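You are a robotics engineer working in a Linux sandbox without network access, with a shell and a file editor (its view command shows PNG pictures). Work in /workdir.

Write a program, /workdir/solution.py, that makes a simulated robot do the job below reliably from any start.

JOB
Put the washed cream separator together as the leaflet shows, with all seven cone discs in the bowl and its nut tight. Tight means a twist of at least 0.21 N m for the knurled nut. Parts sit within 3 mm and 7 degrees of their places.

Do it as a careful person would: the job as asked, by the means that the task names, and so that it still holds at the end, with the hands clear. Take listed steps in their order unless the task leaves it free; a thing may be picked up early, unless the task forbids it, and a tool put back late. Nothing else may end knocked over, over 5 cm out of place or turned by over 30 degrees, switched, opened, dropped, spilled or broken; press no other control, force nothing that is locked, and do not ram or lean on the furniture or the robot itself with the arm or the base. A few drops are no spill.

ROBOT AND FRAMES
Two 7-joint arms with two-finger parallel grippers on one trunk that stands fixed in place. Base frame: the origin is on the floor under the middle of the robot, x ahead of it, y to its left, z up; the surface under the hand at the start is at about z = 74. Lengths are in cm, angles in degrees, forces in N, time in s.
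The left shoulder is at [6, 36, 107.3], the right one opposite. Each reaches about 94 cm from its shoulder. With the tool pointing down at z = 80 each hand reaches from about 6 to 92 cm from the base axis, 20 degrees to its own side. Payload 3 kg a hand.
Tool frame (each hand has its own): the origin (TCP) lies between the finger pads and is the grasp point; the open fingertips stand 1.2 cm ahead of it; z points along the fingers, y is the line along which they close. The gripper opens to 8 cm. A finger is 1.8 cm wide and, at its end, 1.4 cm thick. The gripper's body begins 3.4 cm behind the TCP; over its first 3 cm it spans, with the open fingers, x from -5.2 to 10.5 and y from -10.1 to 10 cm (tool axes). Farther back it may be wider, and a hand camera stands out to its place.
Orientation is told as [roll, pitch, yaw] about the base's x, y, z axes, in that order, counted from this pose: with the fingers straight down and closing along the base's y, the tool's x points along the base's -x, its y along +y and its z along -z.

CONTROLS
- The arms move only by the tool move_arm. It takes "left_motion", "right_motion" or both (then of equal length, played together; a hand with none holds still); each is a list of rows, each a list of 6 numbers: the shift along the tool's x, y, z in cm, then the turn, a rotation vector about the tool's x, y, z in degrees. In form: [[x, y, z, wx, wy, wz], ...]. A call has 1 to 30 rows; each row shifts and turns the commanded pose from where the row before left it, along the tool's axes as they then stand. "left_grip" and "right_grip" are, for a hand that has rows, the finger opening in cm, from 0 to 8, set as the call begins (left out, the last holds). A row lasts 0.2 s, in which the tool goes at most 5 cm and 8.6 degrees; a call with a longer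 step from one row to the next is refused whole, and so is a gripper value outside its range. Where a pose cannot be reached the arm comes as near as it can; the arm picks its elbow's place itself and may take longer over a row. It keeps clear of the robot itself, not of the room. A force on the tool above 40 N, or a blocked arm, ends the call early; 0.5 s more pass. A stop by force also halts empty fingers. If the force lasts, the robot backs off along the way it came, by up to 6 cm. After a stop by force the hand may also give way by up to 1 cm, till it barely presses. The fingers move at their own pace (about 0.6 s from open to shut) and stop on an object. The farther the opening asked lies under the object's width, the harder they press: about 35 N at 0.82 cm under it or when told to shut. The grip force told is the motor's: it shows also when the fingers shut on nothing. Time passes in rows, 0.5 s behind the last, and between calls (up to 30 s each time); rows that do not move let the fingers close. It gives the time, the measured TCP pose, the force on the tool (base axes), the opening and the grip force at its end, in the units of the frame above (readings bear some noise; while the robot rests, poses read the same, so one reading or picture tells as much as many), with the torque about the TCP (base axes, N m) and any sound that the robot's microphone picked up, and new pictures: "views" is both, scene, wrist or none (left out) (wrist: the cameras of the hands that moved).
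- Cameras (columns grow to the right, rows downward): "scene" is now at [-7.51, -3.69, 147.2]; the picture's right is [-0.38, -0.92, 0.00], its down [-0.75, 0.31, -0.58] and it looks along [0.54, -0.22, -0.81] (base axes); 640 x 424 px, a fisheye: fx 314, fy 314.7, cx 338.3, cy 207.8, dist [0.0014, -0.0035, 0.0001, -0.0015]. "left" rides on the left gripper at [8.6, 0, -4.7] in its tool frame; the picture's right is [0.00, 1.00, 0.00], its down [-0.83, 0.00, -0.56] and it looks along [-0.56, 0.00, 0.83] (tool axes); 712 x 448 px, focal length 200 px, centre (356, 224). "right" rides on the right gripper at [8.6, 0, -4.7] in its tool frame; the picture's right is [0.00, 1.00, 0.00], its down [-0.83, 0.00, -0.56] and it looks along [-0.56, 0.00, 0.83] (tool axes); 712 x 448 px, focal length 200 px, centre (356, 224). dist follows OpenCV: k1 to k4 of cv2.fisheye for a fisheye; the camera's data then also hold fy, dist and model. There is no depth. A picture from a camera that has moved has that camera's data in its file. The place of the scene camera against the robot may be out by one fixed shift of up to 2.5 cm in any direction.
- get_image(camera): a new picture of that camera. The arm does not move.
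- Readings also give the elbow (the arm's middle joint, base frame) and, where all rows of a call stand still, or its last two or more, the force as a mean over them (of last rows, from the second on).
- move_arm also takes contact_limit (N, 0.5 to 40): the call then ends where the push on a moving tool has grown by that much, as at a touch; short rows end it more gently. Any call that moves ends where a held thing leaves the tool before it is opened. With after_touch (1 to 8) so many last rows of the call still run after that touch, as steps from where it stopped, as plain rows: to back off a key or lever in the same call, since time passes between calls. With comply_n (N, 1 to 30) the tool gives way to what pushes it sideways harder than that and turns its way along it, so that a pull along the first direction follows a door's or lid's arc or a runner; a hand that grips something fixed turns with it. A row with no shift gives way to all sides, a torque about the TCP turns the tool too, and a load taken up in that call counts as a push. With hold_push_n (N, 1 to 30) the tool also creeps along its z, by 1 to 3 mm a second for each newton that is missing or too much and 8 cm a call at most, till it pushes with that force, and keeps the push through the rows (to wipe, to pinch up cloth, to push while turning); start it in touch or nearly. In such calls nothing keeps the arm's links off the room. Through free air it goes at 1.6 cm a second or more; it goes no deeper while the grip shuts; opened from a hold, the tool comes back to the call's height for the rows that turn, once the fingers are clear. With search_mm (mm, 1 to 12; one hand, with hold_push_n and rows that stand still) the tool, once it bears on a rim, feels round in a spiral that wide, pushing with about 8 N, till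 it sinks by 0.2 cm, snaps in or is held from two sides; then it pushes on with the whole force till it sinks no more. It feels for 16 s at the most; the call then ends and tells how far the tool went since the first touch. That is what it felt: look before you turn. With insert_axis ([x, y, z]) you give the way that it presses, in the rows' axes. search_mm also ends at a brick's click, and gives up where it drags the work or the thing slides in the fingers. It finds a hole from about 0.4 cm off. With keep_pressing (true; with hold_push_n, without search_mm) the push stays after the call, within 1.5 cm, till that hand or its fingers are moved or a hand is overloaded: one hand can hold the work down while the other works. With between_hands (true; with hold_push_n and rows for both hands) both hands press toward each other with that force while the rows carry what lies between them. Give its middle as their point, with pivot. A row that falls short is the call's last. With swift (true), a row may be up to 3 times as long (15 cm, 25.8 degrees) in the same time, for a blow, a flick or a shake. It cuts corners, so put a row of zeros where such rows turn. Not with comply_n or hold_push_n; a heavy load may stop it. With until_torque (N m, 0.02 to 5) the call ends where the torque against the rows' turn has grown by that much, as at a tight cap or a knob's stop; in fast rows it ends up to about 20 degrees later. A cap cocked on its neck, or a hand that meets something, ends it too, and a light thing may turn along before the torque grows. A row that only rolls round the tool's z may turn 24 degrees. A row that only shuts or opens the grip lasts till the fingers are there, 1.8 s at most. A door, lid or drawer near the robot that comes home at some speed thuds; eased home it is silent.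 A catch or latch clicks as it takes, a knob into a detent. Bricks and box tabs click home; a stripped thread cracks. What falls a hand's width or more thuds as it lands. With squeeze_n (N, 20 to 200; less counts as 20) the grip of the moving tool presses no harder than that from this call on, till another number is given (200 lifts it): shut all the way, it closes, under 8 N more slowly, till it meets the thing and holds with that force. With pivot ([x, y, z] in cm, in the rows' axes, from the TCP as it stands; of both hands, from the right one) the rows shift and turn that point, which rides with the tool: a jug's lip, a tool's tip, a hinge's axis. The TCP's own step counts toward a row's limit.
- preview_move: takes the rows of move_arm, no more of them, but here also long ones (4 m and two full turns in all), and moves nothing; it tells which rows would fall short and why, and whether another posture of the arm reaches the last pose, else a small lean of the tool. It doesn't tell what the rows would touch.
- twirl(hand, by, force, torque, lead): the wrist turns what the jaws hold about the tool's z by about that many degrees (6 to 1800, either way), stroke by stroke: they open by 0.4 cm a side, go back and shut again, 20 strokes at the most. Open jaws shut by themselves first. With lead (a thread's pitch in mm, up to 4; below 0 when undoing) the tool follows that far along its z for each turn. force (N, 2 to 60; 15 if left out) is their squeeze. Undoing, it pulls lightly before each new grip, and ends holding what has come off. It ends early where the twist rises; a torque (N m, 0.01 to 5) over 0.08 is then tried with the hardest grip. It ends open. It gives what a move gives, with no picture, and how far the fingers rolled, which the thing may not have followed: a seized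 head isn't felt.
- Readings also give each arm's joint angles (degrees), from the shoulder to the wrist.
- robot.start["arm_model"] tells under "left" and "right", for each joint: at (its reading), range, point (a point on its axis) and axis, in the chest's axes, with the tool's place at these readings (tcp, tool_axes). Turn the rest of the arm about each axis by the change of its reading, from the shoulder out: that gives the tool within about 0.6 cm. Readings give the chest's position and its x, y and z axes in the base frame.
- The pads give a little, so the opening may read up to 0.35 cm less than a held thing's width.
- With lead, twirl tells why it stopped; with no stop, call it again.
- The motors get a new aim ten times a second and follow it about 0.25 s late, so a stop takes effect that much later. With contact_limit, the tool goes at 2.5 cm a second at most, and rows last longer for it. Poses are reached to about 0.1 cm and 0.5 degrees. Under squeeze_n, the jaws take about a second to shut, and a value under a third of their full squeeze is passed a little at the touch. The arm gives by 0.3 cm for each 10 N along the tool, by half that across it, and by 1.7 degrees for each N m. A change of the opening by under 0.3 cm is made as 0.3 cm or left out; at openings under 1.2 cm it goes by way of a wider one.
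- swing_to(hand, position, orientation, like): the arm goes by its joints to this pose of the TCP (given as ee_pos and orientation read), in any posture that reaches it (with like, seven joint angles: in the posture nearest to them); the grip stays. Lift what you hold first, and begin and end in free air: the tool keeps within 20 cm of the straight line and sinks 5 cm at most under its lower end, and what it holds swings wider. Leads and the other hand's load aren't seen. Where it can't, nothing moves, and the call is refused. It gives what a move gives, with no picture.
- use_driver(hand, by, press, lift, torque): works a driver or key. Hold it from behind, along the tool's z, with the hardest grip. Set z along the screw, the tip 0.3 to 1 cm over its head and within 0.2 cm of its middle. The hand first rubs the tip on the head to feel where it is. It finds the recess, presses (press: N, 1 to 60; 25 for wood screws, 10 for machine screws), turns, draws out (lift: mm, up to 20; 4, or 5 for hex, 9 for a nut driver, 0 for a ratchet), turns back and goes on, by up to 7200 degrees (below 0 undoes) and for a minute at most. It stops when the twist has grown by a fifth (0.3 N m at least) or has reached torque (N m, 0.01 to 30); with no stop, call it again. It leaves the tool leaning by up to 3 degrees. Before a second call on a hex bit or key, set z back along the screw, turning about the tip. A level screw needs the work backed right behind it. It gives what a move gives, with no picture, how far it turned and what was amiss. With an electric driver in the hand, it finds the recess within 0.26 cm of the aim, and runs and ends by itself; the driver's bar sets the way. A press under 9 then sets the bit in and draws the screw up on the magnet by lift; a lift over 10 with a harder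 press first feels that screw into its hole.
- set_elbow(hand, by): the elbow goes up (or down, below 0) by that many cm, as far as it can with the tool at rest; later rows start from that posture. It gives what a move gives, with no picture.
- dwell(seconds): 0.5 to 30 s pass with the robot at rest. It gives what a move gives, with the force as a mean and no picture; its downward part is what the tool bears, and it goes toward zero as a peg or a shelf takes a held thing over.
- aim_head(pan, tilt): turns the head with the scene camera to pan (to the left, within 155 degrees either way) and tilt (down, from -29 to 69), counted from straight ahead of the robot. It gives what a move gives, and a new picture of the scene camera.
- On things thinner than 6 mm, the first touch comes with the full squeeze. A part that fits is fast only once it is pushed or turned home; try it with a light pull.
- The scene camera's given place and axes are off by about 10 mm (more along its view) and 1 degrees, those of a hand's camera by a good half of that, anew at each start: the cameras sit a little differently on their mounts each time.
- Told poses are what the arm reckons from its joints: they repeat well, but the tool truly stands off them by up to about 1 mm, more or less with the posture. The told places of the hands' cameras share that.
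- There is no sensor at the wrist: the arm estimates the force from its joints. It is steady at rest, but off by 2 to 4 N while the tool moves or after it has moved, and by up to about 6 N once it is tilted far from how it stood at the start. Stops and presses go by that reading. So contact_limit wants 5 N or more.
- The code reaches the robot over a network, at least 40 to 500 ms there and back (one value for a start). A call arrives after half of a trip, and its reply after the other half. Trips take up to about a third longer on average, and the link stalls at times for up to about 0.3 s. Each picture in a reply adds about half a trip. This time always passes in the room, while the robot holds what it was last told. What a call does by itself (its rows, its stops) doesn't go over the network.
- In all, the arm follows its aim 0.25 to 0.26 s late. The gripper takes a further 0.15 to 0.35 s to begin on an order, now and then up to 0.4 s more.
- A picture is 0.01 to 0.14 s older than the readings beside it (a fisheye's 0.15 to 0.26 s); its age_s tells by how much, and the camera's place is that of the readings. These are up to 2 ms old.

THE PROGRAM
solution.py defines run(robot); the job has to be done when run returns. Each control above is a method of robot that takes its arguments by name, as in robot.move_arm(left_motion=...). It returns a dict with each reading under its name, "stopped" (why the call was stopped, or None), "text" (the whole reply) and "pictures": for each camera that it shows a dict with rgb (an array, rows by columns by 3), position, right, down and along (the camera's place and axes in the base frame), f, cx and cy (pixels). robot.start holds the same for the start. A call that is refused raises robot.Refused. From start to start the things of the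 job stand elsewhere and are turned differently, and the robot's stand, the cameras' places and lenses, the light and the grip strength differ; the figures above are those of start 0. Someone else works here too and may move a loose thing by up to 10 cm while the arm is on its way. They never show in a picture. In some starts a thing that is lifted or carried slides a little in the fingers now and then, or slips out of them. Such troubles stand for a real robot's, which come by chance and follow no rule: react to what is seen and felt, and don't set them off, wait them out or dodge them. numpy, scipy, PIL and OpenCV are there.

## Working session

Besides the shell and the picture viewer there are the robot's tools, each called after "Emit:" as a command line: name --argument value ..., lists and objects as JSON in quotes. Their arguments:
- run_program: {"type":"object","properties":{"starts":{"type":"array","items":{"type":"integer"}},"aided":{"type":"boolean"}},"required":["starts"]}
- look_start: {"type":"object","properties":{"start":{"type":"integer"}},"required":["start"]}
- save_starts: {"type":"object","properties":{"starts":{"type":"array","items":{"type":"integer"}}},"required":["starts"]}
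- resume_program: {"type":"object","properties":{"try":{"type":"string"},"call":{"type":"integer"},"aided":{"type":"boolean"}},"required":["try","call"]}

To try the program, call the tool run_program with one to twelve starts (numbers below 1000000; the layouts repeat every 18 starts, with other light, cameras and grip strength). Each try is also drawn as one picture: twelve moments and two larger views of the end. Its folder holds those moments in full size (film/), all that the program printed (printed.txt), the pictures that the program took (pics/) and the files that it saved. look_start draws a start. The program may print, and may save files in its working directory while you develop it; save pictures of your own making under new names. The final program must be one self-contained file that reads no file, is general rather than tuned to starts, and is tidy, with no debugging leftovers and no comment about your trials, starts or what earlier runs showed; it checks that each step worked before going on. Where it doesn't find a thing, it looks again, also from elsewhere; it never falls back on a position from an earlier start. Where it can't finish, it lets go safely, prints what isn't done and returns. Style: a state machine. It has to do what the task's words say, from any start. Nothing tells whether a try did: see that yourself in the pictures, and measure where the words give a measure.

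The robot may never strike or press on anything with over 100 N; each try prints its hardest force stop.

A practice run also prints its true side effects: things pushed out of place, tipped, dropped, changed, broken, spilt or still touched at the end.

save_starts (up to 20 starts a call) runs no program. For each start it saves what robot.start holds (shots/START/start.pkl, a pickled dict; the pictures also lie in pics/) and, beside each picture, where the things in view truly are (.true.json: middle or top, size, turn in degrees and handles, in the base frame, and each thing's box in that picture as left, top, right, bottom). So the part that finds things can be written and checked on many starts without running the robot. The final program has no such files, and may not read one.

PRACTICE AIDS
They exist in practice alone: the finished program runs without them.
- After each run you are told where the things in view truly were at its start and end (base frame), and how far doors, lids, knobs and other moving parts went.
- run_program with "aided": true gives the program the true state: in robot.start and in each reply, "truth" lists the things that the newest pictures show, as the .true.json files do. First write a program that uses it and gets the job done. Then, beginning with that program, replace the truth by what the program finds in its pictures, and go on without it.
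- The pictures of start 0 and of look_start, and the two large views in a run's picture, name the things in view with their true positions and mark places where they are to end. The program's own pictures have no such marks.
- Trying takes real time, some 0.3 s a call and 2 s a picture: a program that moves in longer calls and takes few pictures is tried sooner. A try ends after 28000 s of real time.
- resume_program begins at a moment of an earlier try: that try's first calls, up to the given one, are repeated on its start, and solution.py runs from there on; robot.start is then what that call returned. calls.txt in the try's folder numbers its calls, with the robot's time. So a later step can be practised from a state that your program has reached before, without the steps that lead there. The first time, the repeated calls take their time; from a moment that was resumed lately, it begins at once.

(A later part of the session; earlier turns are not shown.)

```bash
cd /workdir && cat src/a_geometry.py src/b_shapes.py
```

```text
"""Put the cream separator together with two arms and their hand cameras.

The parts are bodies of revolution.  They are found by matching their outlines with the
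edges and colours in the hand cameras' pictures, and the same fit calibrates the cameras.
A state machine takes each part through looking, gripping, measuring it in the fingers,
seating it by touch and checking it by sight.  Lengths are in cm, angles in degrees.
"""
import copy
import itertools
from collections import namedtuple

import cv2
import numpy as np
from scipy.spatial.transform import Rotation

# ---------------------------------------------------------------------------- geometry

TABLE = 74.0
UP = np.array([0.0, 0.0, 1.0])
FINGERS_DOWN = np.diag([-1.0, 1.0, -1.0])
HANDS = ("left", "right")
SIDE = {"left": 1.0, "right": -1.0}
OTHER = {"left": "right", "right": "left"}


def turn(vector):
    """Rotation matrix of a rotation vector."""
    return Rotation.from_rotvec(np.array(vector, float), degrees=True).as_matrix()


def turn_vector(matrix):
    """Rotation vector of a rotation matrix."""
    return Rotation.from_matrix(matrix).as_rotvec(degrees=True)


def spin(yaw):
    """Rotation matrix (or matrices) about z."""
    return turn(np.multiply.outer(yaw, UP))


def heading(yaw):
    """Level unit vector (or vectors) of a yaw angle."""
    angle = np.radians(yaw)
    return np.stack([np.cos(angle), np.sin(angle), 0 * angle], -1)


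def bearing(vector):
    """Yaw angle of a vector (or vectors)."""
    return np.degrees(np.arctan2(vector[..., 1], vector[..., 0]))


def wrap(angle, period=360.0):
    return (angle + period / 2) % period - period / 2


def length(vector):
    return np.linalg.norm(vector, axis=-1)


def unit(vector):
    return vector / np.maximum(length(vector), 1e-9)[..., None]


def lean(axis):
    """Rotation vector of the shortest turn from straight up to a unit axis."""
    across = np.cross(UP, axis) + [1e-8, 0, 0]
    return unit(across) * np.degrees(np.arctan2(length(across), axis[..., 2]))[..., None]


def lattice(*axes):
    """All combinations of the values along each axis, one to a row."""
    return np.stack(np.meshgrid(*axes, indexing="ij"), -1).reshape(-1, len(axes)).astype(float)


def span(half, step):
    """Evenly spaced values on both sides of zero."""
    count = int(round(half / step))
    return np.arange(-count, count + 1) * step


class Pose:
    """A rigid motion; a @ b chains two of them, and pose(points) moves points."""

    def __init__(self, p=(0, 0, 0), R=np.eye(3)):
        self.p = np.array(p, float)
        self.R = np.array(R, float)

    def __matmul__(self, other):
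        return Pose(self(other.p), self.R @ other.R)

    def __call__(self, points):
        return np.asarray(points) @ self.R.T + self.p

    def local(self, points):
        return (np.asarray(points) - self.p) @ self.R

    def inverse(self):
        return Pose(-self.p @ self.R, self.R.T)

    def shifted(self, shift):
        return Pose(self.p + shift, self.R)

    def at_height(self, z):
        return Pose([self.p[0], self.p[1], z], self.R)

    @property
    def tilt(self):
        return float(length(lean(self.R[:, 2])))

    @property
    def yaw(self):
        return float(bearing(turn(-lean(self.R[:, 2])) @ self.R[:, 0]))


# ---------------------------------------------------------------------------- the parts

RIM = True
ALL_ROUND = (0, 0, 0)


class Shape:
    """A body of revolution, given by its closed (r, z) outline, with extra straight edges.

    Corners marked RIM show as circles in a picture.  A straight edge is given by its ends
    and the side from which it can be seen.  The origin is the middle of the foot.
    """

    GAP = 0.3

    def __init__(self, colour, outline, lines=()):
        self.colour = colour
        self.outline = np.array([corner[:2] for corner in outline], float)
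        self.radius, self.height = self.outline.max(0)
        self.sides = list(zip(self.outline, np.roll(self.outline, -1, 0)))
        edges = [self.circle(*corner[:2], self.GAP) for corner in outline if len(corner) > 2]
        facing = [ALL_ROUND] * len(edges) + [line[2] for line in lines]
        edges += [self.line(*np.array(line[:2], float), self.GAP) for line in lines]
        self.edges = np.vstack(edges)
        self.facing = np.repeat(facing, [len(edge) for edge in edges], 0)
        self.skin = np.vstack([self.band(a, b) for a, b in self.sides
                               if a[0] + b[0] > 0 and length(b - a) > 0.45])

    def band(self, a, b):
        """Points round the middle of one side of the outline, with their normals."""
        points, tangents = np.hsplit(self.circle(*(a + b) / 2, self.radius / 4), 2)
        dr, dz = unit(b - a)
        return np.hstack([points, dz * np.cross(tangents, UP) - dr * UP])

    @staticmethod
    def circle(r, z, gap):
        yaws = np.linspace(0, 360, int(np.clip(2 * np.pi * r / gap, 16, 90)), endpoint=False)
        return np.hstack([r * heading(yaws) + z * UP, heading(yaws + 90)])

    @staticmethod
    def line(a, b, gap):
        count = max(1, int(length(b - a) / gap))
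        share = (np.arange(count)[:, None] + 0.5) / count
        return np.hstack([a + share * (b - a), np.tile(unit(b - a), (count, 1))])

    def hides(self, points, eye):
        """Which of the points this body hides from the eye (all in its own frame)."""
        ray = unit(eye - points)
        start = self.outline
        dr, dz = (np.roll(start, -1, 0) - start).T
        dz = np.where(abs(dz) < 1e-3, 1e-3, dz)
        r0 = start[:, 0] + dr / dz * (points[:, 2:] - start[:, 1])
        growth = dr / dz * ray[:, 2:]
        a = (ray[:, :2] ** 2).sum(1, keepdims=True) - growth ** 2
        a = np.where(abs(a) < 1e-12, 1e-12, a)
        b = (points[:, :2] * ray[:, :2]).sum(1, keepdims=True) - r0 * growth
        c = (points[:, :2] ** 2).sum(1, keepdims=True) - r0 ** 2
        square = b * b - a * c
        root = np.sqrt(np.maximum(square, 0))
        hidden = np.zeros(len(points), bool)
        for distance in ((-b - root) / a, (-b + root) / a):
            share = (points[:, 2:] + distance * ray[:, 2:] - start[:, 1]) / dz
            hidden |= ((square > 0) & (distance > 0.12) & (share >= 0) & (share <= 1)).any(1)
        return hidden

    def visible_skin(self, eye):
        """Points of the surface that face the eye squarely enough to show their colour."""
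        points, normals = np.hsplit(self.skin, 2)
        points = points[(unit(eye - points) * normals).sum(1) > 0.4]
        return points[~self.hides(points, eye)]

    def visible_edges(self, eye):
        """Points and tangents of the rims, edges and silhouettes that the eye sees."""
        edges = [self.edges[((eye - self.edges[:, :3]) * self.facing).sum(1) >= 0]]
        distance, yaw = max(length(eye[:2]), 1e-6), bearing(eye)
        for (r0, z0), (r1, z1) in self.sides:
            if z1 - z0 < 0.35 or r0 + r1 == 0:
                continue
            cosine = (r0 + (r1 - r0) / (z1 - z0) * (eye[2] - z0)) / distance
            if abs(cosine) < 0.9:
                for way in heading(yaw + np.degrees(np.arccos(cosine)) * np.array([-1, 1])):
                    edges.append(self.line((r0 + 0.003) * way + z0 * UP,
                                           (r1 + 0.003) * way + z1 * UP,
                                           self.GAP * length(eye) / distance))
        edges = np.vstack(edges)
        edges = edges[~self.hides(edges[:, :3], eye)]
        return edges[:, :3], edges[:, 3:]


class Sheet(Shape):
    """The leaflet, which leans back from the middle of its lower edge."""

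    def __init__(self):
        left, right, rise = np.array([[0, 21.05, 0.47], [0, -21.05, 0.47], [15, 0, 26]])
        ends = [(left, right), (left, left + rise), (right, right + rise),
                (left + rise, right + rise)]
        super().__init__("pale", [(0, 0), (0.5, 0), (0, 0.1)], [(a, b, ALL_ROUND) for a, b in ends])
        self.skin = lattice([1], span(19, 1), [2.2], [-0.87], [0], [0.5])


def plate(x, y, top):
    """Edges of a rectangular plate."""
    corners = np.array([(x, y, 0), (-x, y, 0), (-x, -y, 0), (x, -y, 0)])
    sides = list(zip(corners, np.roll(corners, 1, 0)))
    return ([(a + top * UP, b + top * UP, ALL_ROUND) for a, b in sides]
            + [(a, b, unit(a + b) - 0.3 * UP) for a, b in sides])


def channel(top):
    """Edges of a spout's channel, which slopes away along x."""
    end, low = top - 0.52, top - 1.83
    lines = [((5, y, top), (10.37, y, end), ALL_ROUND) for y in (-0.9, -0.63, 0.63, 0.9)]
    for y in (-0.9, 0.9):
        lines += [((5, y, top - 1.3), (10.37, y, low), (0, y, -0.15)),
                  ((10.37, y, end), (10.37, y, low), (0, y, -0.15))]
    return lines + [((10.37, -0.9, low), (10.37, 0.9, low), (1, 0, 0))]


SKIRT = [(5.1, 0.8), (5.1, 0), (5.39, 0, RIM), (5.39, 0.98, RIM), (5, 0.98)]
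SHAPES = {
    "leaflet": Sheet(),
    "drive": Shape("pale", [(0, 0.6), (5.71, 0.6), (4.79, 4.38), (4.88, 4.9), (5, 4.9),
                            (5, 6.5, RIM), (4.49, 6.6, RIM), (4.49, 5.65, RIM), (0.92, 5.7),
                            (0.91, 6, RIM), (0, 6)], plate(6.2, 6.6, 0.6)),
    "base": Shape("pale", [(0, 0), (1.2, 0), (1.2, 0.7), (3.25, 0.71, RIM), (3.28, 1.38, RIM),
                           (2.43, 1.38), (2.43, 1.68, RIM), (1.18, 3.34, RIM), (0.8, 3.34),
                           (0.8, 8.9), (0.6, 9.2, RIM), (0, 9.2)]),
    "ring": Shape("orange", [(3, 0), (3, 0.5, RIM), (2.5, 0.5, RIM), (2.5, 0)]),
    "disc": Shape("pale", [(2.5, 0), (2.7, 0.22, RIM), (1.23, 1.72, RIM), (0.86, 1.7, RIM)]),
    "neck": Shape("yellow", [(2.5, 0), (2.7, 0.2, RIM), (1.24, 1.71, RIM), (1.24, 2.61, RIM),
                             (0.86, 2.6, RIM), (0.86, 1.7)]),
    "hood": Shape("pale", [(3.19, 0, RIM), (3.19, 3.41, RIM), (1.69, 4.91, RIM),
                           (1.69, 6.11, RIM), (0.87, 6.11, RIM), (0.87, 5.6), (2.9, 3.3),
                           (2.9, 0, RIM)]),
    "nut": Shape("yellow", [(1.36, 0, RIM), (1.36, 1.2, RIM), (0.83, 1.2, RIM), (0.83, 0)]),
    "milk": Shape("blue", SKIRT + [(5, 5.6, RIM), (4.69, 5.69, RIM), (4.69, 1), (3.8, 1),
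                                   (3.75, 3.24), (3.66, 3.24, RIM), (3.66, 0.8)], channel(3.75)),
    "cream": Shape("yellow", SKIRT + [(4.97, 4.39, RIM), (4.69, 4.41, RIM), (4.69, 1), (3.7, 1),
                                      (2.6, 3.16), (2.42, 3.16, RIM), (3.6, 0.8)], channel(3.1)),
    "chamber": Shape("pale", SKIRT + [(4.98, 3.33, RIM), (4.69, 3.43, RIM), (4.69, 1.01, RIM),
                                      (0.57, 1.05, RIM), (0.57, 0.7)]),
    "float": Shape("red", [(0, 0), (2.44, 0.14, RIM), (2.5, 1.41, RIM), (0, 1.6)]),
    "vat": Shape("pale", [(5.1, 0.8), (5.1, 0), (5.42, 0, RIM), (5.22, 0.91, RIM),
                          (6.92, 3.55, RIM), (6.9, 6.19, RIM), (6.61, 6.21, RIM), (6.6, 3.7),
                          (4.89, 1.06, RIM), (1, 1.1), (1, 2.26, RIM), (0.6, 2.27, RIM),
                          (0.6, 0.7)]),
    "stopper": Shape("black", [(0, 0), (0.52, 0), (0.58, 0.9), (0.83, 1.7, RIM), (0.42, 2),
                               (0.42, 5.75), (0.85, 5.8, RIM), (0.85, 7.45, RIM), (0, 7.6)]),
}

# The leaflet's steps, each with the height of the part's foot over the table when it is home.
STEPS = ([("base", 6.0), ("ring", 7.4)] + [("disc", 8.05 + 0.4 * i) for i in range(7)]
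         + [("neck", 10.85), ("hood", 7.9), ("nut", 14.0), ("milk", 5.9), ("cream", 10.9),
            ("chamber", 14.6), ("float", 15.7), ("vat", 17.3), ("stopper", 19.4)])
SPOUT_YAW = {"milk": 135.0, "cream": -135.0}
RACK_HEIGHT = {"ring": 1.9, "disc": 2.1, "neck": 2.1, "stopper": 1.1}
BOARD = 1.0
WALL_TOP = 300.0
POST_TOP = TABLE + 15.2
```

```bash
cd /workdir && cat src/e_plan.py src/f_arms.py
```

```text
# ---------------------------------------------------------------------------- planning

UPPER_ARM, FOREARM, HAND_LENGTH, WRIST_OFFSET = 32.66, 39.28, 20.7, 8.8
ROLL_MIDDLE = {"left": -45.0, "right": 45.0}
ROLL_RANGE = 164.0
PALM_DEPTH = 3.4
AWKWARD = 17.0
PITCHES = (0, -8, 8, -16, 16, -24, 24, -33, 33, -45, 45, -58, 58)

# Balls (x, y, z, radius) that cover the hand, in the tool's frame.
FINGER_BALLS = np.vstack([lattice([-0.6, 0.6], [0.3, 1.05], [0.9], [0.33]),
                          lattice([-0.45, 0.45], [0.45, 1.2], [0.2, -0.5], [0.5]),
                          [[0, 1.6, -1.6, 0.95], [0, 2.2, -2.6, 1.0]]])
BODY_BALLS = np.vstack([lattice([-0.9, 0.9], span(8.8, 1.76), [-4.7], [1.4]),
                        lattice([0], span(7, 3.5), [-7.5], [3.3]),
                        [[-3.8, 0, -5, 1.7], [5, 0, -7.5, 2], [8.8, 0, -6, 2.8],
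                         [0, 0, -13, 5], [0, 0, -20, 5.5]]])

# How a part is held: the point between the pads (radius, height), how far ahead of the TCP
# it lies, the lowest height of the fingertips, and the openings before, during and after.
Grip = namedtuple("Grip", "style radius height depth floor before width after")
GRIPS = {
    "base": [Grip("across", 0, 7.4, 0, 0, 5, 1.56, 3.5)],
    "ring": [Grip("inside", 0, 0.25, 0.95, -1, 1.3, 2.07, 1.75)],
    "disc": [Grip("across", 0, 0.2, 0.5, -1, 6.5, 5.34, 6.6)],
    "neck": [Grip("across", 0, 0.2, 0.5, -1, 6.5, 5.34, 6.6)],
    "hood": [Grip("across", 0, 5.55, 0.6, 4.95, 6, 3.37, 5.5)],
    "nut": [Grip("across", 0, 0.7, 0.7, 0.2, 4.2, 2.62, 4.2)],
    "milk": [Grip("wall", 4.85, 5.2, 0.3, 4.2, 1.9, 0.32, 1.5),
             Grip("channel", 7.4, 3.1, 0, 0, 3.6, 1.8, 3.2)],
    "cream": [Grip("wall", 4.83, 3.9, 0.4, 3.1, 1.4, 0.32, 1.3),
              Grip("channel", 7.0, 2.6, 0, 0, 3.6, 1.8, 3.2)],
    "chamber": [Grip("wall", 4.84, 2.8, 0.1, 1.6, 1.9, 0.32, 1.3)],
    "float": [Grip("across", 0, 1.0, 0.75, 0.5, 6.4, 4.87, 5.4)],
    "vat": [Grip("wall", 6.75, 5.4, 0, 4.1, 2.4, 0.32, 1.8)],
    "stopper": [Grip("across", 0, 6.8, 0.2, 0, 4, 1.65, 3.2)],
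}
Plan = namedtuple("Plan", "cost hand grip hold pick place goal")


def shoulder(hand):
    return np.array([6, 36 * SIDE[hand], 107.3])


def attitude(yaw, tilt=(0, 0, 0)):
    """The tool's axes for a yaw and a lean (a level rotation vector)."""
    return turn(tilt) @ spin(yaw) @ FINGERS_DOWN


def posture(hand, p, R):
    """Stretch, wrist bend, wrist roll and covering balls of an arm with its elbow up."""
    back = -R[:, :, 2]
    flange = p + HAND_LENGTH * back
    wrist = flange + WRIST_OFFSET * unit(shoulder(hand) - flange)
    for _ in range(4):
        home = shoulder(hand) - wrist
        stretch = length(home)
        cosine = (FOREARM ** 2 + stretch ** 2 - UPPER_ARM ** 2) / (2 * FOREARM * stretch)
        rise = np.arcsin(home[:, 2] / stretch) + np.arccos(np.clip(cosine, -1, 1)) + 0.211
        forearm = heading(bearing(home)) * np.cos(rise)[:, None] + np.sin(rise)[:, None] * UP
        hinge = unit(np.cross(back, forearm))
        inward = np.cross(hinge, back)
        wrist = flange + WRIST_OFFSET * inward
    bend = np.degrees(np.arccos((back * forearm).sum(1))) * np.sign((inward * home)[:, :2].sum(1))
    roll = np.degrees(np.arctan2((R[:, :, 0] * hinge).sum(1), (R[:, :, 0] * inward).sum(1)))
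    roll = ROLL_MIDDLE[hand] + wrap(roll - ROLL_MIDDLE[hand])
    centres = np.stack([wrist, wrist + 7 * hinge, wrist - 7 * hinge, wrist + 9 * forearm,
                        wrist + 18 * forearm], 1)
    return stretch, bend, roll, np.insert(centres, 3, 5.8, axis=2)


def carried(balls, p, R):
    """Balls of the tool's frame in the base frame, for each of the tool's poses."""
    centres = balls[:, :3] @ np.swapaxes(R, 1, 2) + p[:, None]
    return np.insert(centres, 3, balls[:, 3], axis=2)


def finger_balls(opening):
    one = FINGER_BALLS + [0, opening / 2, 0, 0]
    return np.vstack([one, one * [1, -1, 1, 1]])


def pose_costs(hand, p, R, opening, columns, rise=0.0):
    """How awkward each of the tool's poses is; infinite where it can't be taken."""
    costs = np.zeros(len(p))
    for lift in (rise, 0):
        stretch, bend, roll, arm = posture(hand, p + lift * UP, R)
        spare = ROLL_RANGE - abs(roll - ROLL_MIDDLE[hand])
        costs += (4 * ramp(stretch, 64, 71) ** 2 + 4 * ramp(bend, 35, 12) ** 2
                  + 4 * ramp(spare, 55, 12) ** 2 + (roll / 200) ** 2)
        costs[(stretch > 70.9) | (bend < 12) | (spare < 12) | (R[:, 2, 2] > -0.45)] = np.inf
    ok = np.isfinite(costs)
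    body = np.hstack([carried(BODY_BALLS, p[ok], R[ok]), arm[ok]])
    room = np.minimum(clearance(body, columns),
                      body[..., 2] - body[..., 3] - TABLE).min(1)
    gap = clearance(carried(finger_balls(opening), p[ok], R[ok]), columns).min(1)
    costs[ok] += np.where((room < 0.3) | (gap < 0.05), np.inf,
                          8 * ramp(room, 2, 0.3) ** 2 + 8 * ramp(gap, 0.7, 0) ** 2)
    return costs


def hold_of(grip, pitch, flip):
    """The tool's pose in the frame of the part that it holds."""
    R = attitude(flip + (90 if grip.style == "wall" else 180)) @ turn([0, pitch, 0])
    p = np.array([grip.radius, 0, grip.height]) - grip.depth * R[:, 2]
    return Pose(p + max(0, grip.floor - lowest_tip(Pose(p, R), 0)) * UP, R)


def lowest_tip(tool, opening):
    return tool(lattice([-0.9, 0.9], np.array([-1, 1]) * (opening / 2 + 1.35), [1.2]))[:, 2].min()


def round_about(pose, hold, yaws):
    """The tool's poses for a hold at several yaws round a part."""
    turned = pose.R @ spin(yaws)
    return pose.p + turned @ hold.p, turned @ hold.R


def release_pose(kind, goal, hold):
    """Where a part is let go: at its goal, or above it where the palm would meet the post."""
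    if kind in ("ring", "disc", "neck") and goal.p[2] > TABLE + 6:
        return goal.shifted(max(0, POST_TOP + 0.3 - PALM_DEPTH - (goal @ hold).p[2]) * UP)
    return goal


def transfers(scene, thing, goal, pitches=PITCHES):
    """Ways to take a thing and set it down at a goal, the best first."""
    around = scene.columns([other for other in scene.loose if other is not thing])
    everything = scene.columns(scene.others(thing))

    def costs_at(hand, pose, hold, yaws, opening):
        return pose_costs(hand, *round_about(pose, hold, yaws), opening,
                          around if scene.on_stack(pose) else everything, rise=10)

    grips = GRIPS[thing.kind]
    if thing.kind == "milk" and (scene.on_stack(goal) or scene.on_stack(thing.pose)):
        grips = grips[1:]  # Between this spout's wall and the bowl there is no room for a finger.
    plans = []
    for pitch, hand, grip in itertools.product(pitches, HANDS, grips):
        yaws = np.zeros(1) if grip.style == "channel" else np.arange(0, 360, 7.5)
        if thing.kind in SPOUT_YAW and grip.style == "wall":
            yaws = yaws[abs(wrap(yaws)) > 35]
        price = (pitch / 11) ** 2 + abs(pitch) / 8 + 3 * (grip.style == "channel")
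        if len(plans) > 3 and price > sorted(plan.cost for plan in plans)[3]:
            continue
        for flip in (0, 180) if grip.style == "wall" else (0,):
            hold = hold_of(grip, pitch, flip)
            end = release_pose(thing.kind, goal, hold)
            placing = costs_at(hand, end, hold, yaws, grip.after)
            if thing.kind == "base" and scene.on_stack(goal):
                placing = (placing + np.roll(placing, 6) + np.roll(placing, -6)) / 3
            costs = price + costs_at(hand, thing.pose, hold, yaws, grip.before)[:, None] + placing
            if thing.kind in SPOUT_YAW:
                costs[~np.eye(len(yaws), dtype=bool)] = np.inf
            i, j = np.unravel_index(costs.argmin(), costs.shape)
            if np.isfinite(costs[i, j]):
                first, last = Pose(R=spin(yaws[i])) @ hold, Pose(R=spin(yaws[j])) @ hold
                plans.append(Plan(costs[i, j], hand, grip, first, thing.pose @ first, end @ last,
                                  goal))
    return sorted(plans, key=lambda plan: plan.cost)


def least_cost(plans):
    return plans[0].cost if plans else np.inf


def detours(scene, thing, step):
    """Ways to move a thing to a free spot from which it is easy to take at its step."""
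    spots = scene.drive.pose(lattice(np.arange(-18, 19, 2), span(50, 2), [0]))
    spots = spots[scene.on_table(spots, thing.shape.radius + 4)]
    columns = scene.columns(scene.others(thing))
    room = clearance(np.insert(spots, 3, thing.shape.radius, axis=1), columns)
    reach = np.min([length(spots - shoulder(hand)) for hand in HANDS], 0)
    merit = np.minimum(room, 7) - 0.12 * length(spots - thing.pose.p) - 6 * ramp(reach, 70, 85)
    merit[room < 1.5] = -np.inf
    plans = []
    while len(plans) < 12 and np.isfinite(merit.max()):
        spot = spots[merit.argmax()]
        merit[length(spots - spot) < 7] = -np.inf
        for yaw in range(0, 360, 45) if thing.kind in SPOUT_YAW else (0,):
            moved = Thing(thing.kind, Pose(spot, spin(yaw)))
            if clearance(balls_of(moved) * [1, 1, 0, 1] + [0, 0, TABLE, 0], columns).min() > 1:
                later = least_cost(transfers(scene.at_step(step, thing), moved, scene.seat(step)))
                plans += [plan._replace(cost=plan.cost + later)
                          for plan in transfers(scene, thing, moved.pose)[:3] if later < AWKWARD]
    return sorted(plans, key=lambda plan: plan.cost)


def balls_of(thing):
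    """Small balls round the foot and the top of a thing."""
    shape = thing.shape
    points = [shape.circle(r, z, 1.5)[:, :3] for r in (shape.radius / 2, shape.radius)
              for z in (0, shape.height)]
    if thing.kind in SPOUT_YAW:
        points.append(lattice([6, 7.5, 9, 10.4], [-0.9, 0.9], [1.3]))
    return np.insert(thing.pose(np.vstack(points)), 3, 0.1, axis=1)


def viewpoints(scene, hand, target, distance, yaws, pitches=(0,)):
    """Poses of the tool from which its camera looks at a target, the easiest first."""
    outward = unit(np.cross(target - shoulder(hand), UP))
    options = lattice(yaws, pitches, [0, 10, 20, 30])
    R = attitude(options[:, 0], options[:, 2:] * outward) @ turn(options[:, 1:2] * [0, 1, 0])
    p = target - R @ LENS([0, 0, distance])
    costs = (pose_costs(hand, p - 2 * UP, R, 8, scene.columns(scene.things), rise=4)
             + (options[:, 2] / 10) ** 2 + abs(options[:, 0] - np.mean(yaws)) / 60)
    return [Pose(p[i], R[i]) for i in np.argsort(costs)[:4] if np.isfinite(costs[i])]


# ---------------------------------------------------------------------------- the arms

STILL = [0.0] * 6


def between(start, end, yaw_change=None, step=4.0):
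    """Poses that lead from one pose to another: straight, turning about the vertical."""
    (yaw0, tilt0), (yaw1, tilt1) = ((Pose(R=pose.R @ FINGERS_DOWN).yaw, lean(-pose.R[:, 2]))
                                    for pose in (start, end))
    yaw = (yaw_change or 0) + wrap(yaw1 - yaw0 - (yaw_change or 0))
    count = int(max(length(end.p - start.p) / step, (abs(yaw) + length(tilt1 - tilt0)) / 8)) + 1
    return [Pose(start.p + share * (end.p - start.p),
                 attitude(yaw0 + share * yaw, tilt0 + share * (tilt1 - tilt0)))
            for share in np.arange(1, count + 1) / count]


def rows_of(poses):
    steps = [a.inverse() @ b for a, b in zip(poses, poses[1:])]
    return [[*map(float, step.p), *map(float, turn_vector(step.R))] for step in steps]


class Arms:
    """The robot's controls, in terms of poses in the base frame."""

    def __init__(self, robot, scene):
        self.robot, self.scene, self.reading = robot, scene, robot.start
        self.mounts = {hand: Offset([0.8] * 3 + [0.5] * 3) for hand in HANDS}

    def tool(self, hand):
        angles = Rotation.from_euler("xyz", self.reading[hand + "_orientation"], degrees=True)
        return Pose(self.reading[hand + "_ee_pos"], angles.as_matrix() @ FINGERS_DOWN)

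    def opening(self, hand):
        return self.reading[hand + "_gripper_width"]

    def view(self, hand, reply=None):
        reply = reply or self.robot.get_image(camera=hand)
        return View(reply["pictures"][hand], self.mounts[hand], self.opening(hand))

    def send(self, hand, rows, grip=None, **options):
        """Play rows on one hand; tells why they were stopped, if they were."""
        if grip is not None:
            options[hand + "_grip"] = float(grip)
        for first in range(0, len(rows), 30):
            options[hand + "_motion"] = rows[first:first + 30]
            self.reading = self.robot.move_arm(**options)
            if self.reading["stopped"]:
                break
        return self.reading["stopped"]

    def follow(self, hand, path, **options):
        return self.send(hand, rows_of([self.tool(hand)] + path), **options)

    def go(self, hand, pose, step=4.0, **options):
        return self.follow(hand, between(self.tool(hand), pose, step=step), **options)

    def rise(self, hand, height, **options):
        return self.go(hand, self.tool(hand).shifted(height * UP), step=2.0, **options)

    def feel(self, hand, pose, force=7.0, step=0.5):
        """Go to a pose until something is touched; tells how far from it the tool ended."""
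        self.go(hand, pose, step, contact_limit=force)
        return length(self.tool(hand).p - pose.p)

    def fingers(self, hand, opening, **options):
        self.send(hand, [STILL], opening, **options)
        return self.opening(hand)

    def route(self, hand, start, end, load=None):
        """A path that rises only as far as the hand and its load need to clear everything."""
        ends = np.array([start.p, end.p])
        roll = posture(hand, ends, np.array([start.R, end.R]))[2]
        if length(start.p - self.tool(hand).p) < 0.01:
            roll[0] = self.reading[hand + "_joint angles"][6]
        yaw_change = np.diff(roll + bearing(ends - shoulder(hand)))[0]
        balls = [BODY_BALLS, finger_balls(self.opening(hand))]
        if load:
            balls.append(balls_of(Thing(load.kind, start.inverse() @ load.pose)))
        else:
            balls += [finger_balls(2), finger_balls(8)]
        columns = self.scene.columns(self.scene.others(load))
        columns = [row for row in columns if row[-1] < WALL_TOP]
        for height in np.arange(min(start.p[2], end.p[2]), 118, 1.0):
            above = [pose.at_height(max(height, pose.p[2])) for pose in (start, end)]
            dense = above[:1] + between(*above, yaw_change, step=1.5)
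            p, R = np.array([pose.p for pose in dense]), np.array([pose.R for pose in dense])
            swept = np.hstack([carried(np.vstack(balls), p, R), posture(hand, p, R)[3]])
            if min(clearance(swept, columns).min(), swept[..., 2].min() - TABLE) > 1.3:
                break
        step = 3.0 if load else 4.5
        return (between(start, above[0], step=2.5) + between(*above, yaw_change, step)
                + above[1:] + between(above[1], end, step=2.5))

    def reaches(self, hand, path):
        """Whether the robot itself expects to follow a path."""
        poses = [path[i] for i in thin_out(path, 30)]
        try:
            reply = self.robot.preview_move(**{hand + "_motion": rows_of([self.tool(hand)] + poses)})
        except self.robot.Refused:
            return False
        return "every row is in reach" in reply["text"]

    def travel(self, hand, pose, load=None, grip=None):
        """Go to a pose by a clear route; tells whether the tool got there."""
        stopped = self.follow(hand, self.route(hand, self.tool(hand), pose, load), grip=grip)
        miss = self.tool(hand).inverse() @ pose
        return not stopped and length(miss.p) < 1.5 and length(turn_vector(miss.R)) < 4

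    def park(self, hand):
        rest = Pose([36, 38 * SIDE[hand] - 4, 108], attitude(0))
        if length(self.tool(hand).p - rest.p) > 3:
            self.travel(hand, rest)

    def look_at(self, hand, target, distance, yaws, pitches=(0,)):
        """A view of a target from the first viewpoint within reach, as a list of one or none."""
        for pose in viewpoints(self.scene, hand, target, distance, yaws, pitches):
            if self.reaches(hand, self.route(hand, self.tool(hand), pose)):
                self.travel(hand, pose, grip=8)
                return [self.view(hand)]
        return []

    def look_with_both(self, x, ys, pitch, height):
        """Views from both cameras, side by side high over the table."""
        R, rows = attitude(0, [0, pitch, 0]), {}
        for hand, y in zip(HANDS, ys):
            tool = self.tool(hand)
            rows[hand] = rows_of([tool] + between(tool, Pose([x, y, height] - R @ LENS.p, R)))
        count = max(map(len, rows.values())) + 1
        self.reading = self.robot.move_arm(views="wrist", **{
            hand + "_motion": (rows[hand] + [STILL] * count)[:count] for hand in HANDS})
        return [self.view(hand, self.reading) for hand in HANDS]
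```

```bash
cd /workdir && cat src/g_job.py dev/hook.py build.sh
```

```text
# ---------------------------------------------------------------------------- the job

NAMES = {"base": "bowl base", "ring": "rubber ring", "disc": "cone disc", "neck": "necked disc",
         "hood": "bowl hood", "nut": "knurled nut", "milk": "milk spout", "cream": "cream spout",
         "chamber": "float chamber", "float": "float", "vat": "milk vat", "stopper": "stopper"}
# How far above its seat a part begins to go onto what carries it.
ENTRY = {"base": 1.5, "milk": 0.7, "cream": 0.7, "chamber": 0.7, "float": 0.4, "vat": 0.7,
         "stopper": 0.3}
NUT_THREAD, NUT_LEAD_MM, NUT_TORQUE = 0.85, 1.5, 0.3
SEEN = 0.3
MOST_ATTEMPTS = 8


class GiveUp(Exception):
    """The job can't go on."""


class Job:
    """The state machine: each state is a method that returns the next one."""

    def __init__(self, robot):
        self.scene = Scene()
        self.arms = Arms(robot, self.scene)
        self.step = self.attempts = 0
        self.part = self.plan = self.hold = None
        self.holding = False
        self.set_aside = []

    @property
    def hand(self):
        return self.plan.hand

    @property
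    def tool(self):
        return self.arms.tool(self.hand)

    def run(self):
        state = self.survey
        while state:
            try:
                state = state()
            except (GiveUp, self.arms.robot.Refused) as reason:
                return self.give_up(reason)

    def survey(self):
        """Look over the table, find everything and calibrate the cameras."""
        arms, scene = self.arms, self.scene
        views = [arms.view(hand, arms.reading) for hand in HANDS]
        for near, far, shift in ((44, 62, 0), (52, 58, -10), (38, 55, 6)):
            views = views[-10:]
            for x, pitch, y in ((near, 20, 28), (near, 20, 4), (far, 3, 4), (far, 3, 28)):
                views += arms.look_with_both(x, (y + shift, y + shift - 50), pitch, 108)
            for first in (0, 1):
                calibrate_by_pads(views[first::2])
            scene.find_drive(views)
            if scene.drive:
                scene.find_parts(views)
                if not scene.missing():
                    break
        else:
            raise GiveUp("not found: " + ", ".join(NAMES[kind] for kind in scene.missing()))
        scene.calibrate(views)
        scene.find_furniture(views)
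        for hand in HANDS:
            arms.park(OTHER[hand])
            for yaw in np.array([50, -30, -110, -190]) * SIDE[hand]:
                views += arms.look_at(hand, scene.drive.pose(5 * UP), 22, yaw + span(30, 15))
        for _ in range(2):
            scene.calibrate(views)
        return self.choose

    def choose(self):
        """Choose the part to move next, and how."""
        if self.step == len(STEPS):
            return self.finish
        self.attempts += 1
        if self.attempts > MOST_ATTEMPTS:
            raise GiveUp(f"the {NAMES[STEPS[self.step][0]]} would not go into its place")
        for self.part, self.plan in self.options():
            if self.reachable(self.plan):
                return self.approach
        raise GiveUp(f"no way to take the {NAMES[STEPS[self.step][0]]}")

    def options(self):
        """Parts with their plans: first those that the growing stack would shut in."""
        scene = self.scene
        for step in range(self.step + 1, len(STEPS)):
            for part in self.loose_parts(step):
                beside = length(part.pose.p - scene.drive.pose.p) < 24
                if beside and part.kind not in (*RACK_HEIGHT, *self.set_aside):
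                    self.set_aside.append(part.kind)
                    later = transfers(scene.at_step(step, part), part, scene.seat(step))
                    if least_cost(later) > AWKWARD:
                        yield from ((part, plan) for plan in detours(scene, part, step)[:6])
        direct = sorted(((part, plan) for part in self.loose_parts(self.step)
                         for plan in transfers(scene, part, scene.seat(self.step))),
                        key=lambda option: option[1].cost
                        - 2 * bool(self.plan and option[1].hand == self.hand))
        yield from (option for option in direct[:8] if option[1].cost < 1.5 * AWKWARD)
        for part in self.loose_parts(self.step):
            yield from ((part, plan) for plan in detours(scene, part, self.step)[:8])
        yield from direct

    def loose_parts(self, step):
        return [part for part in self.scene.loose if part.kind == STEPS[step][0]]

    def reachable(self, plan):
        arms, hand = self.arms, plan.hand
        arms.park(OTHER[hand])
        path = arms.route(hand, arms.tool(hand), plan.pick.shifted(8 * UP)) + [plan.pick] * 2
        path += arms.route(hand, plan.pick, plan.place, self.part)
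        return arms.reaches(hand, path)

    def approach(self):
        """Go over the part and measure where it lies now."""
        arms, scene, plan = self.arms, self.scene, self.plan
        if not arms.travel(self.hand, plan.pick.shifted(8 * UP), grip=plan.grip.before):
            return self.choose
        views = [arms.view(self.hand)]
        if self.part.kind == "base":
            arms.go(self.hand, plan.pick.shifted(4 * UP) @ Pose([0, 1.5, 0]), contact_limit=7)
            views.append(arms.view(self.hand))
        found = refit(views, self.part, 0.9, scene.others(self.part))
        if found.score < SEEN:
            return self.find
        self.replace_part(found)
        return self.grasp

    def replace_part(self, part):
        self.scene.loose[self.scene.loose.index(self.part)] = part
        self.part = part

    def grasp(self):
        """Go down round the part and grip it."""
        arms, hand, grip = self.arms, self.hand, self.plan.grip
        pick = self.part.pose @ self.plan.hold
        pick = pick.shifted(max(0, TABLE + 0.1 - lowest_tip(pick, grip.before)) * UP)
        arms.feel(hand, pick.shifted(3 * UP))
        short = arms.feel(hand, pick)
        if short > 0.25:
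            short = arms.feel(hand, pick)
        if short < 0.45:
            squeeze = 25 if self.part.kind in ("disc", "neck") else 200
            arms.fingers(hand, 2.6 if grip.style == "inside" else 0, squeeze_n=squeeze)
            self.hold = self.part.pose.inverse() @ self.tool
            self.holding = self.feels_part()
            if self.holding:
                return self.carry
            arms.fingers(hand, grip.before)
        arms.rise(hand, 8)
        return self.choose

    def feels_part(self):
        grip = self.plan.grip
        return abs(self.arms.opening(self.hand) - grip.width) < min(0.35, grip.width * 0.6)

    def goal(self):
        """Where the part in hand has to end, turned as it hangs now unless it is a spout."""
        goal = self.plan.goal
        casings = [thing for thing in self.scene.stack if thing.shape.radius > 5]
        if casings and self.scene.on_stack(goal):
            goal = Pose(casings[-1].pose.at_height(goal.p[2]).p, goal.R)
        if self.part.kind in SPOUT_YAW:
            return goal
        return Pose(goal.p, spin((self.plan.place @ self.hold.inverse()).yaw))

    def foot(self):
        return (self.tool @ self.hold.inverse()).p[2]

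    def carry(self):
        """Bring the part over its place and measure how it sits in the fingers."""
        goal = self.goal()
        top = goal.p[2] + 1
        if self.scene.on_stack(goal):
            top = max([TABLE + 7.5] + [t.pose.p[2] + t.shape.height for t in self.scene.stack])
        self.arms.travel(self.hand, goal.at_height(top + 1.5) @ self.hold, self.part)
        return self.lower if self.measure_hold() else self.lost

    def measure_hold(self):
        """Measure the part in the fingers, against the stack; tells whether it is there."""
        if not self.feels_part():
            return False
        arms, scene, tool = self.arms, self.scene, self.tool
        self.replace_part(Thing(self.part.kind, tool @ self.hold.inverse()))
        views = [arms.view(self.hand)]
        if scene.on_stack(self.plan.goal):
            if self.plan.grip.style == "channel":
                yaws = 90 * SIDE[self.hand] + span(30, 15)
                views += arms.look_at(OTHER[self.hand], scene.drive.pose(11 * UP), 36, yaws, [25])
            for view in views:
                scene.register(view)
        held = refit_held(views, self.part, tool, scene.others(self.part))
        if held.score > SEEN / 2:
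            self.hold = held.pose.inverse() @ tool
            self.replace_part(held)
        return True

    def lower(self):
        """Lower the part into its place, by touch."""
        arms, hand, kind = self.arms, self.hand, self.part.kind
        if not self.scene.on_stack(self.plan.goal):
            arms.feel(hand, self.goal().shifted(-0.4 * UP) @ self.hold, step=0.3)
            return self.release
        if kind not in ENTRY:
            arms.go(hand, self.goal().at_height(POST_TOP + 0.6) @ self.hold, step=1)
            end = release_pose(kind, self.goal().shifted(-0.3 * UP), self.hold)
            arms.feel(hand, end @ self.hold, step=0.2 if kind == "nut" else 0.5)
            return self.release if self.feels_part() else self.lost
        entry = self.plan.goal.p[2] + ENTRY[kind]
        for _ in range(3):
            if self.foot() > entry + 2.5:
                arms.go(hand, self.goal().at_height(self.foot()) @ self.hold, step=1)
                arms.feel(hand, self.goal().at_height(entry + 1.2) @ self.hold)
                if not self.measure_hold():
                    return self.lost
            arms.feel(hand, self.goal().at_height(entry + 0.4) @ self.hold)
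            if self.press_home():
                return self.release
            arms.rise(hand, 1.5)
            if not self.measure_hold():
                return self.lost
        return self.release

    def is_home(self):
        return self.foot() < self.plan.goal.p[2] + 0.3

    def press_home(self):
        arms, hand = self.arms, self.hand
        for force in (6, 10):
            arms.feel(hand, self.goal().shifted(-0.4 * UP) @ self.hold, force, step=0.2)
            if self.is_home() or self.part.kind == "base":
                break
        if self.part.kind == "base" and not self.is_home():
            self.turn_onto_spindle()
        return self.is_home()

    def turn_onto_spindle(self):
        """Turn the bowl base under a light push until its square socket drops on."""
        arms, hand = self.arms, self.hand
        for change in [6] * 8 + [-6] * 16:
            tool = self.tool
            axis = Pose((tool @ self.hold.inverse()).p)
            path = [axis @ Pose(R=spin(change * share)) @ axis.inverse() @ tool
                    for share in (1 / 3, 2 / 3, 1, 1)]
            arms.follow(hand, path, hold_push_n=6, insert_axis=(-tool.R[2]).tolist())
            if self.foot() < self.plan.goal.p[2] + 0.8:
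                arms.feel(hand, self.tool.shifted(-1.2 * UP), 9, step=0.2)
                return

    def release(self):
        """Open the fingers and lift the hand clear."""
        self.replace_part(Thing(self.part.kind, self.goal()))
        self.arms.fingers(self.hand, self.plan.grip.after)
        self.holding = False
        self.arms.park(OTHER[self.hand])
        self.arms.rise(self.hand, 6)
        if self.scene.on_stack(self.plan.goal):
            return self.check
        self.attempts -= self.part.kind != STEPS[self.step][0]
        return self.choose

    def check(self):
        """See whether the part sits in its place."""
        scene, kind = self.scene, self.part.kind
        if kind == "nut":
            self.replace_part(Thing(kind, self.part.pose.shifted(NUT_THREAD * UP)))
        view = self.arms.view(self.hand)
        scene.register(view)
        found = refit_seated([view], self.part, scene.others(self.part))
        self.found = found
        scene.loose.remove(self.part)
        scene.stack.append(Thing(kind, Pose(found.pose.at_height(self.part.pose.p[2]).p,
                                            self.part.pose.R)) if found.shape.radius > 5 else self.part)
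        if kind == "nut":
            return self.tighten
        self.step, self.attempts = self.step + 1, 0
        return self.choose

    def tighten(self):
        """Screw the nut down until the wrist feels the torque."""
        arms, nut = self.arms, self.scene.stack[-1]
        for self.plan in transfers(self.scene, nut, nut.pose, [0]):
            break
        hand = self.hand
        arms.park(OTHER[hand])
        arms.travel(hand, self.plan.pick.shifted(3 * UP), grip=self.plan.grip.before)
        arms.go(hand, self.plan.pick.shifted(2 * UP))
        arms.feel(hand, self.plan.pick)
        for _ in range(6):
            arms.reading = arms.robot.twirl(hand=hand, by=1800, force=20, torque=NUT_TORQUE,
                                            lead=NUT_LEAD_MM)
            if arms.reading["stopped"]:
                break
        arms.rise(hand, 6)
        self.scene.stack[-1] = Thing("nut", self.scene.seat(self.step))
        self.step, self.attempts = self.step + 1, 0
        return self.choose

    def lost(self):
        self.holding = False
        self.arms.view(self.hand)
        raise GiveUp("lost")

    def find(self):
        raise GiveUp("not there")

    def finish(self):
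        for hand in (self.hand, OTHER[self.hand]):
            self.arms.park(hand)
        print("The separator is put together and its nut is tight.")

    def give_up(self, reason):
        left = ", ".join(NAMES[kind] for kind, _ in STEPS[self.step:])
        print(f"Stopped: {reason}. Not done: {left}.")


def run(robot):
    Job(robot).run()


# ---- development only: log and record
import pickle, time, traceback
np.set_printoptions(precision=2,suppress=True,linewidth=220)
KN={'bowl base':'base','rubber ring':'ring','cone disc':'disc','necked disc':'neck','bowl hood':'hood','milk spout':'milk','cream spout':'cream','float chamber':'chamber','float':'float','milk vat':'vat','vat stopper':'stopper','knurled nut':'nut'}
LOG=[]; REC=[]; DEV={}
def log(*a):
    LOG.append(' '.join(f'{x:.2f}' if isinstance(x,(float,np.floating)) else str(x) for x in a))
    if DEV.get('echo'): print(LOG[-1])
def strip(r):
    r=dict(r); r['pictures']={k:{a:(cv2.imencode('.png',np.asarray(b),[cv2.IMWRITE_PNG_COMPRESSION,1])[1] if a=='rgb' and False else b) for a,b in p.items() if a!='rgb'} for k,p in (r.get('pictures') or {}).items()}; return r
class Recorder:
    def __init__(s,r): s.r=r; s.start=r.start; s.Refused=r.Refused; REC.append(('start',{},strip(r.start)))
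    def __getattr__(s,name):
        def f(**k):
            try: r=getattr(s.r,name)(**k)
            except s.Refused as e: REC.append((name,k,str(e))); log('  REFUSED',name,e); raise
            REC.append((name,k,strip(r)))
            if r.get('pictures'): DEV['truth']=r.get('truth',[])
            h=k.get('hand') or ('left' if 'left_motion' in k else 'right')
            if name=='preview_move':
                if 'every row' not in r['text']: log('  preview',r['text'][:200].replace('\n',' '))
            elif name!='get_image':
                DEV['t']=r['t']; extra={a:b for a,b in r.items() if not a.startswith(('left','right','chest','head','stop')) and a not in('t','text','pictures','truth')}
                if r['stopped'] or extra: log('  #%d'%(len(REC)-1),name,np.array(r[h+'_ee_pos']),'w',r[h+'_gripper_width'],str(r['stopped']).replace('the force on the tool changed by as much as was asked','TOUCH').split('; the c')[0][-110:],extra or '')
            return r
        return f
def _err(t):
    best=None
    for x in DEV.get('truth',[]):
        if KN.get(x['name'])==t.kind:
            c=t.pose([2.5*(t.kind in SPOUT_YAW),0,t.shape.height/2]); e=c-x['centre']
            if best is None or length(e)<length(best[0]): best=(e,x['tilt'])
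    return f'err {best[0]} truetilt {best[1]}' if best else ''
def _fit(name):
    f=globals()[name]
    def g(views,thing,*a,**k):
        t=f(views,thing,*a,**k)
        if DEV.get('state')!='survey':
            R=a[0].R if name=='refit_held' else np.eye(3)
            log('  #%d'%(len(REC)-1),name,t.kind,'score',t.score,'d',(t.middle-thing.middle)@R,'rot',(turn_vector(t.pose.R@thing.pose.R.T)@R).round(1),'drift',views[0].told.R@views[0].drift.value[:3] if views else '',_err(t))
            if 'fit' in DEV: DEV['fit'](name,views,thing,t)
        return t
    globals()[name]=g
for _n in ('refit','refit_held','refit_seated'): _fit(_n)
def _state(name):
    f=getattr(Job,name)
    def g(s,*a):
        DEV['state']=name; DEV['job']=s; r=f(s,*a); nxt=getattr(r,'__name__',r)
        if name=='survey': log('survey drive',s.scene.drive.pose.p,s.scene.drive.pose.yaw,*[m.value for m in s.arms.mounts.values()])
        elif name=='choose' and nxt=='approach':
            p=s.plan; ts=lambda t:'%.0f/%.0f'%(Pose(R=t.R@FINGERS_DOWN).yaw,Pose(R=t.R@FINGERS_DOWN).tilt)
            log('STEP',s.step,s.part.kind,'try',s.attempts,'#%d'%len(REC),'t',round(DEV['t']),p.hand,p.grip.style,s.part.pose.p,ts(p.pick),ts(p.place),'cost',p.cost,'' if s.scene.on_stack(p.goal) else f'ASIDE {p.goal.p}')
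        elif name=='lower' and nxt=='release': log('  foot',s.foot()-s.plan.goal.p[2],'xy',((s.tool@s.hold.inverse()).p-s.goal().p)[:2])
        elif (name,nxt) not in(('approach','grasp'),('grasp','carry'),('carry','lower'),('release','check'),('check','choose'),('check','tighten'),('tighten','choose'),('choose','finish'),('release','choose')): log('  !!',name,'->',nxt,'#%d'%len(REC),'w',s.arms.opening(s.hand))
        return r
    g.__name__=name; setattr(Job,name,g)
for _n in 'survey choose approach grasp carry lower release check tighten lost find'.split(): _state(_n)
def run(robot):
    t=time.time(); c=time.process_time()
    try: Job(Recorder(robot)).run()
    except Exception: print(traceback.format_exc()[-900:])
    finally:
        open('log.txt','w').write('\n'.join(LOG)+'\n'); pickle.dump(REC,open('rec.pkl','wb'))
        print('real',round(time.time()-t),'cpu',round(time.process_time()-c),[l.strip()[3:] for l in LOG if '!!' in l])
#!/bin/bash
cd /workdir; cat src/[a-z]_*.py > solution.py; [ "$1" = final ] || cat dev/hook.py $2 >> solution.py; python3 -c "import solution"
```

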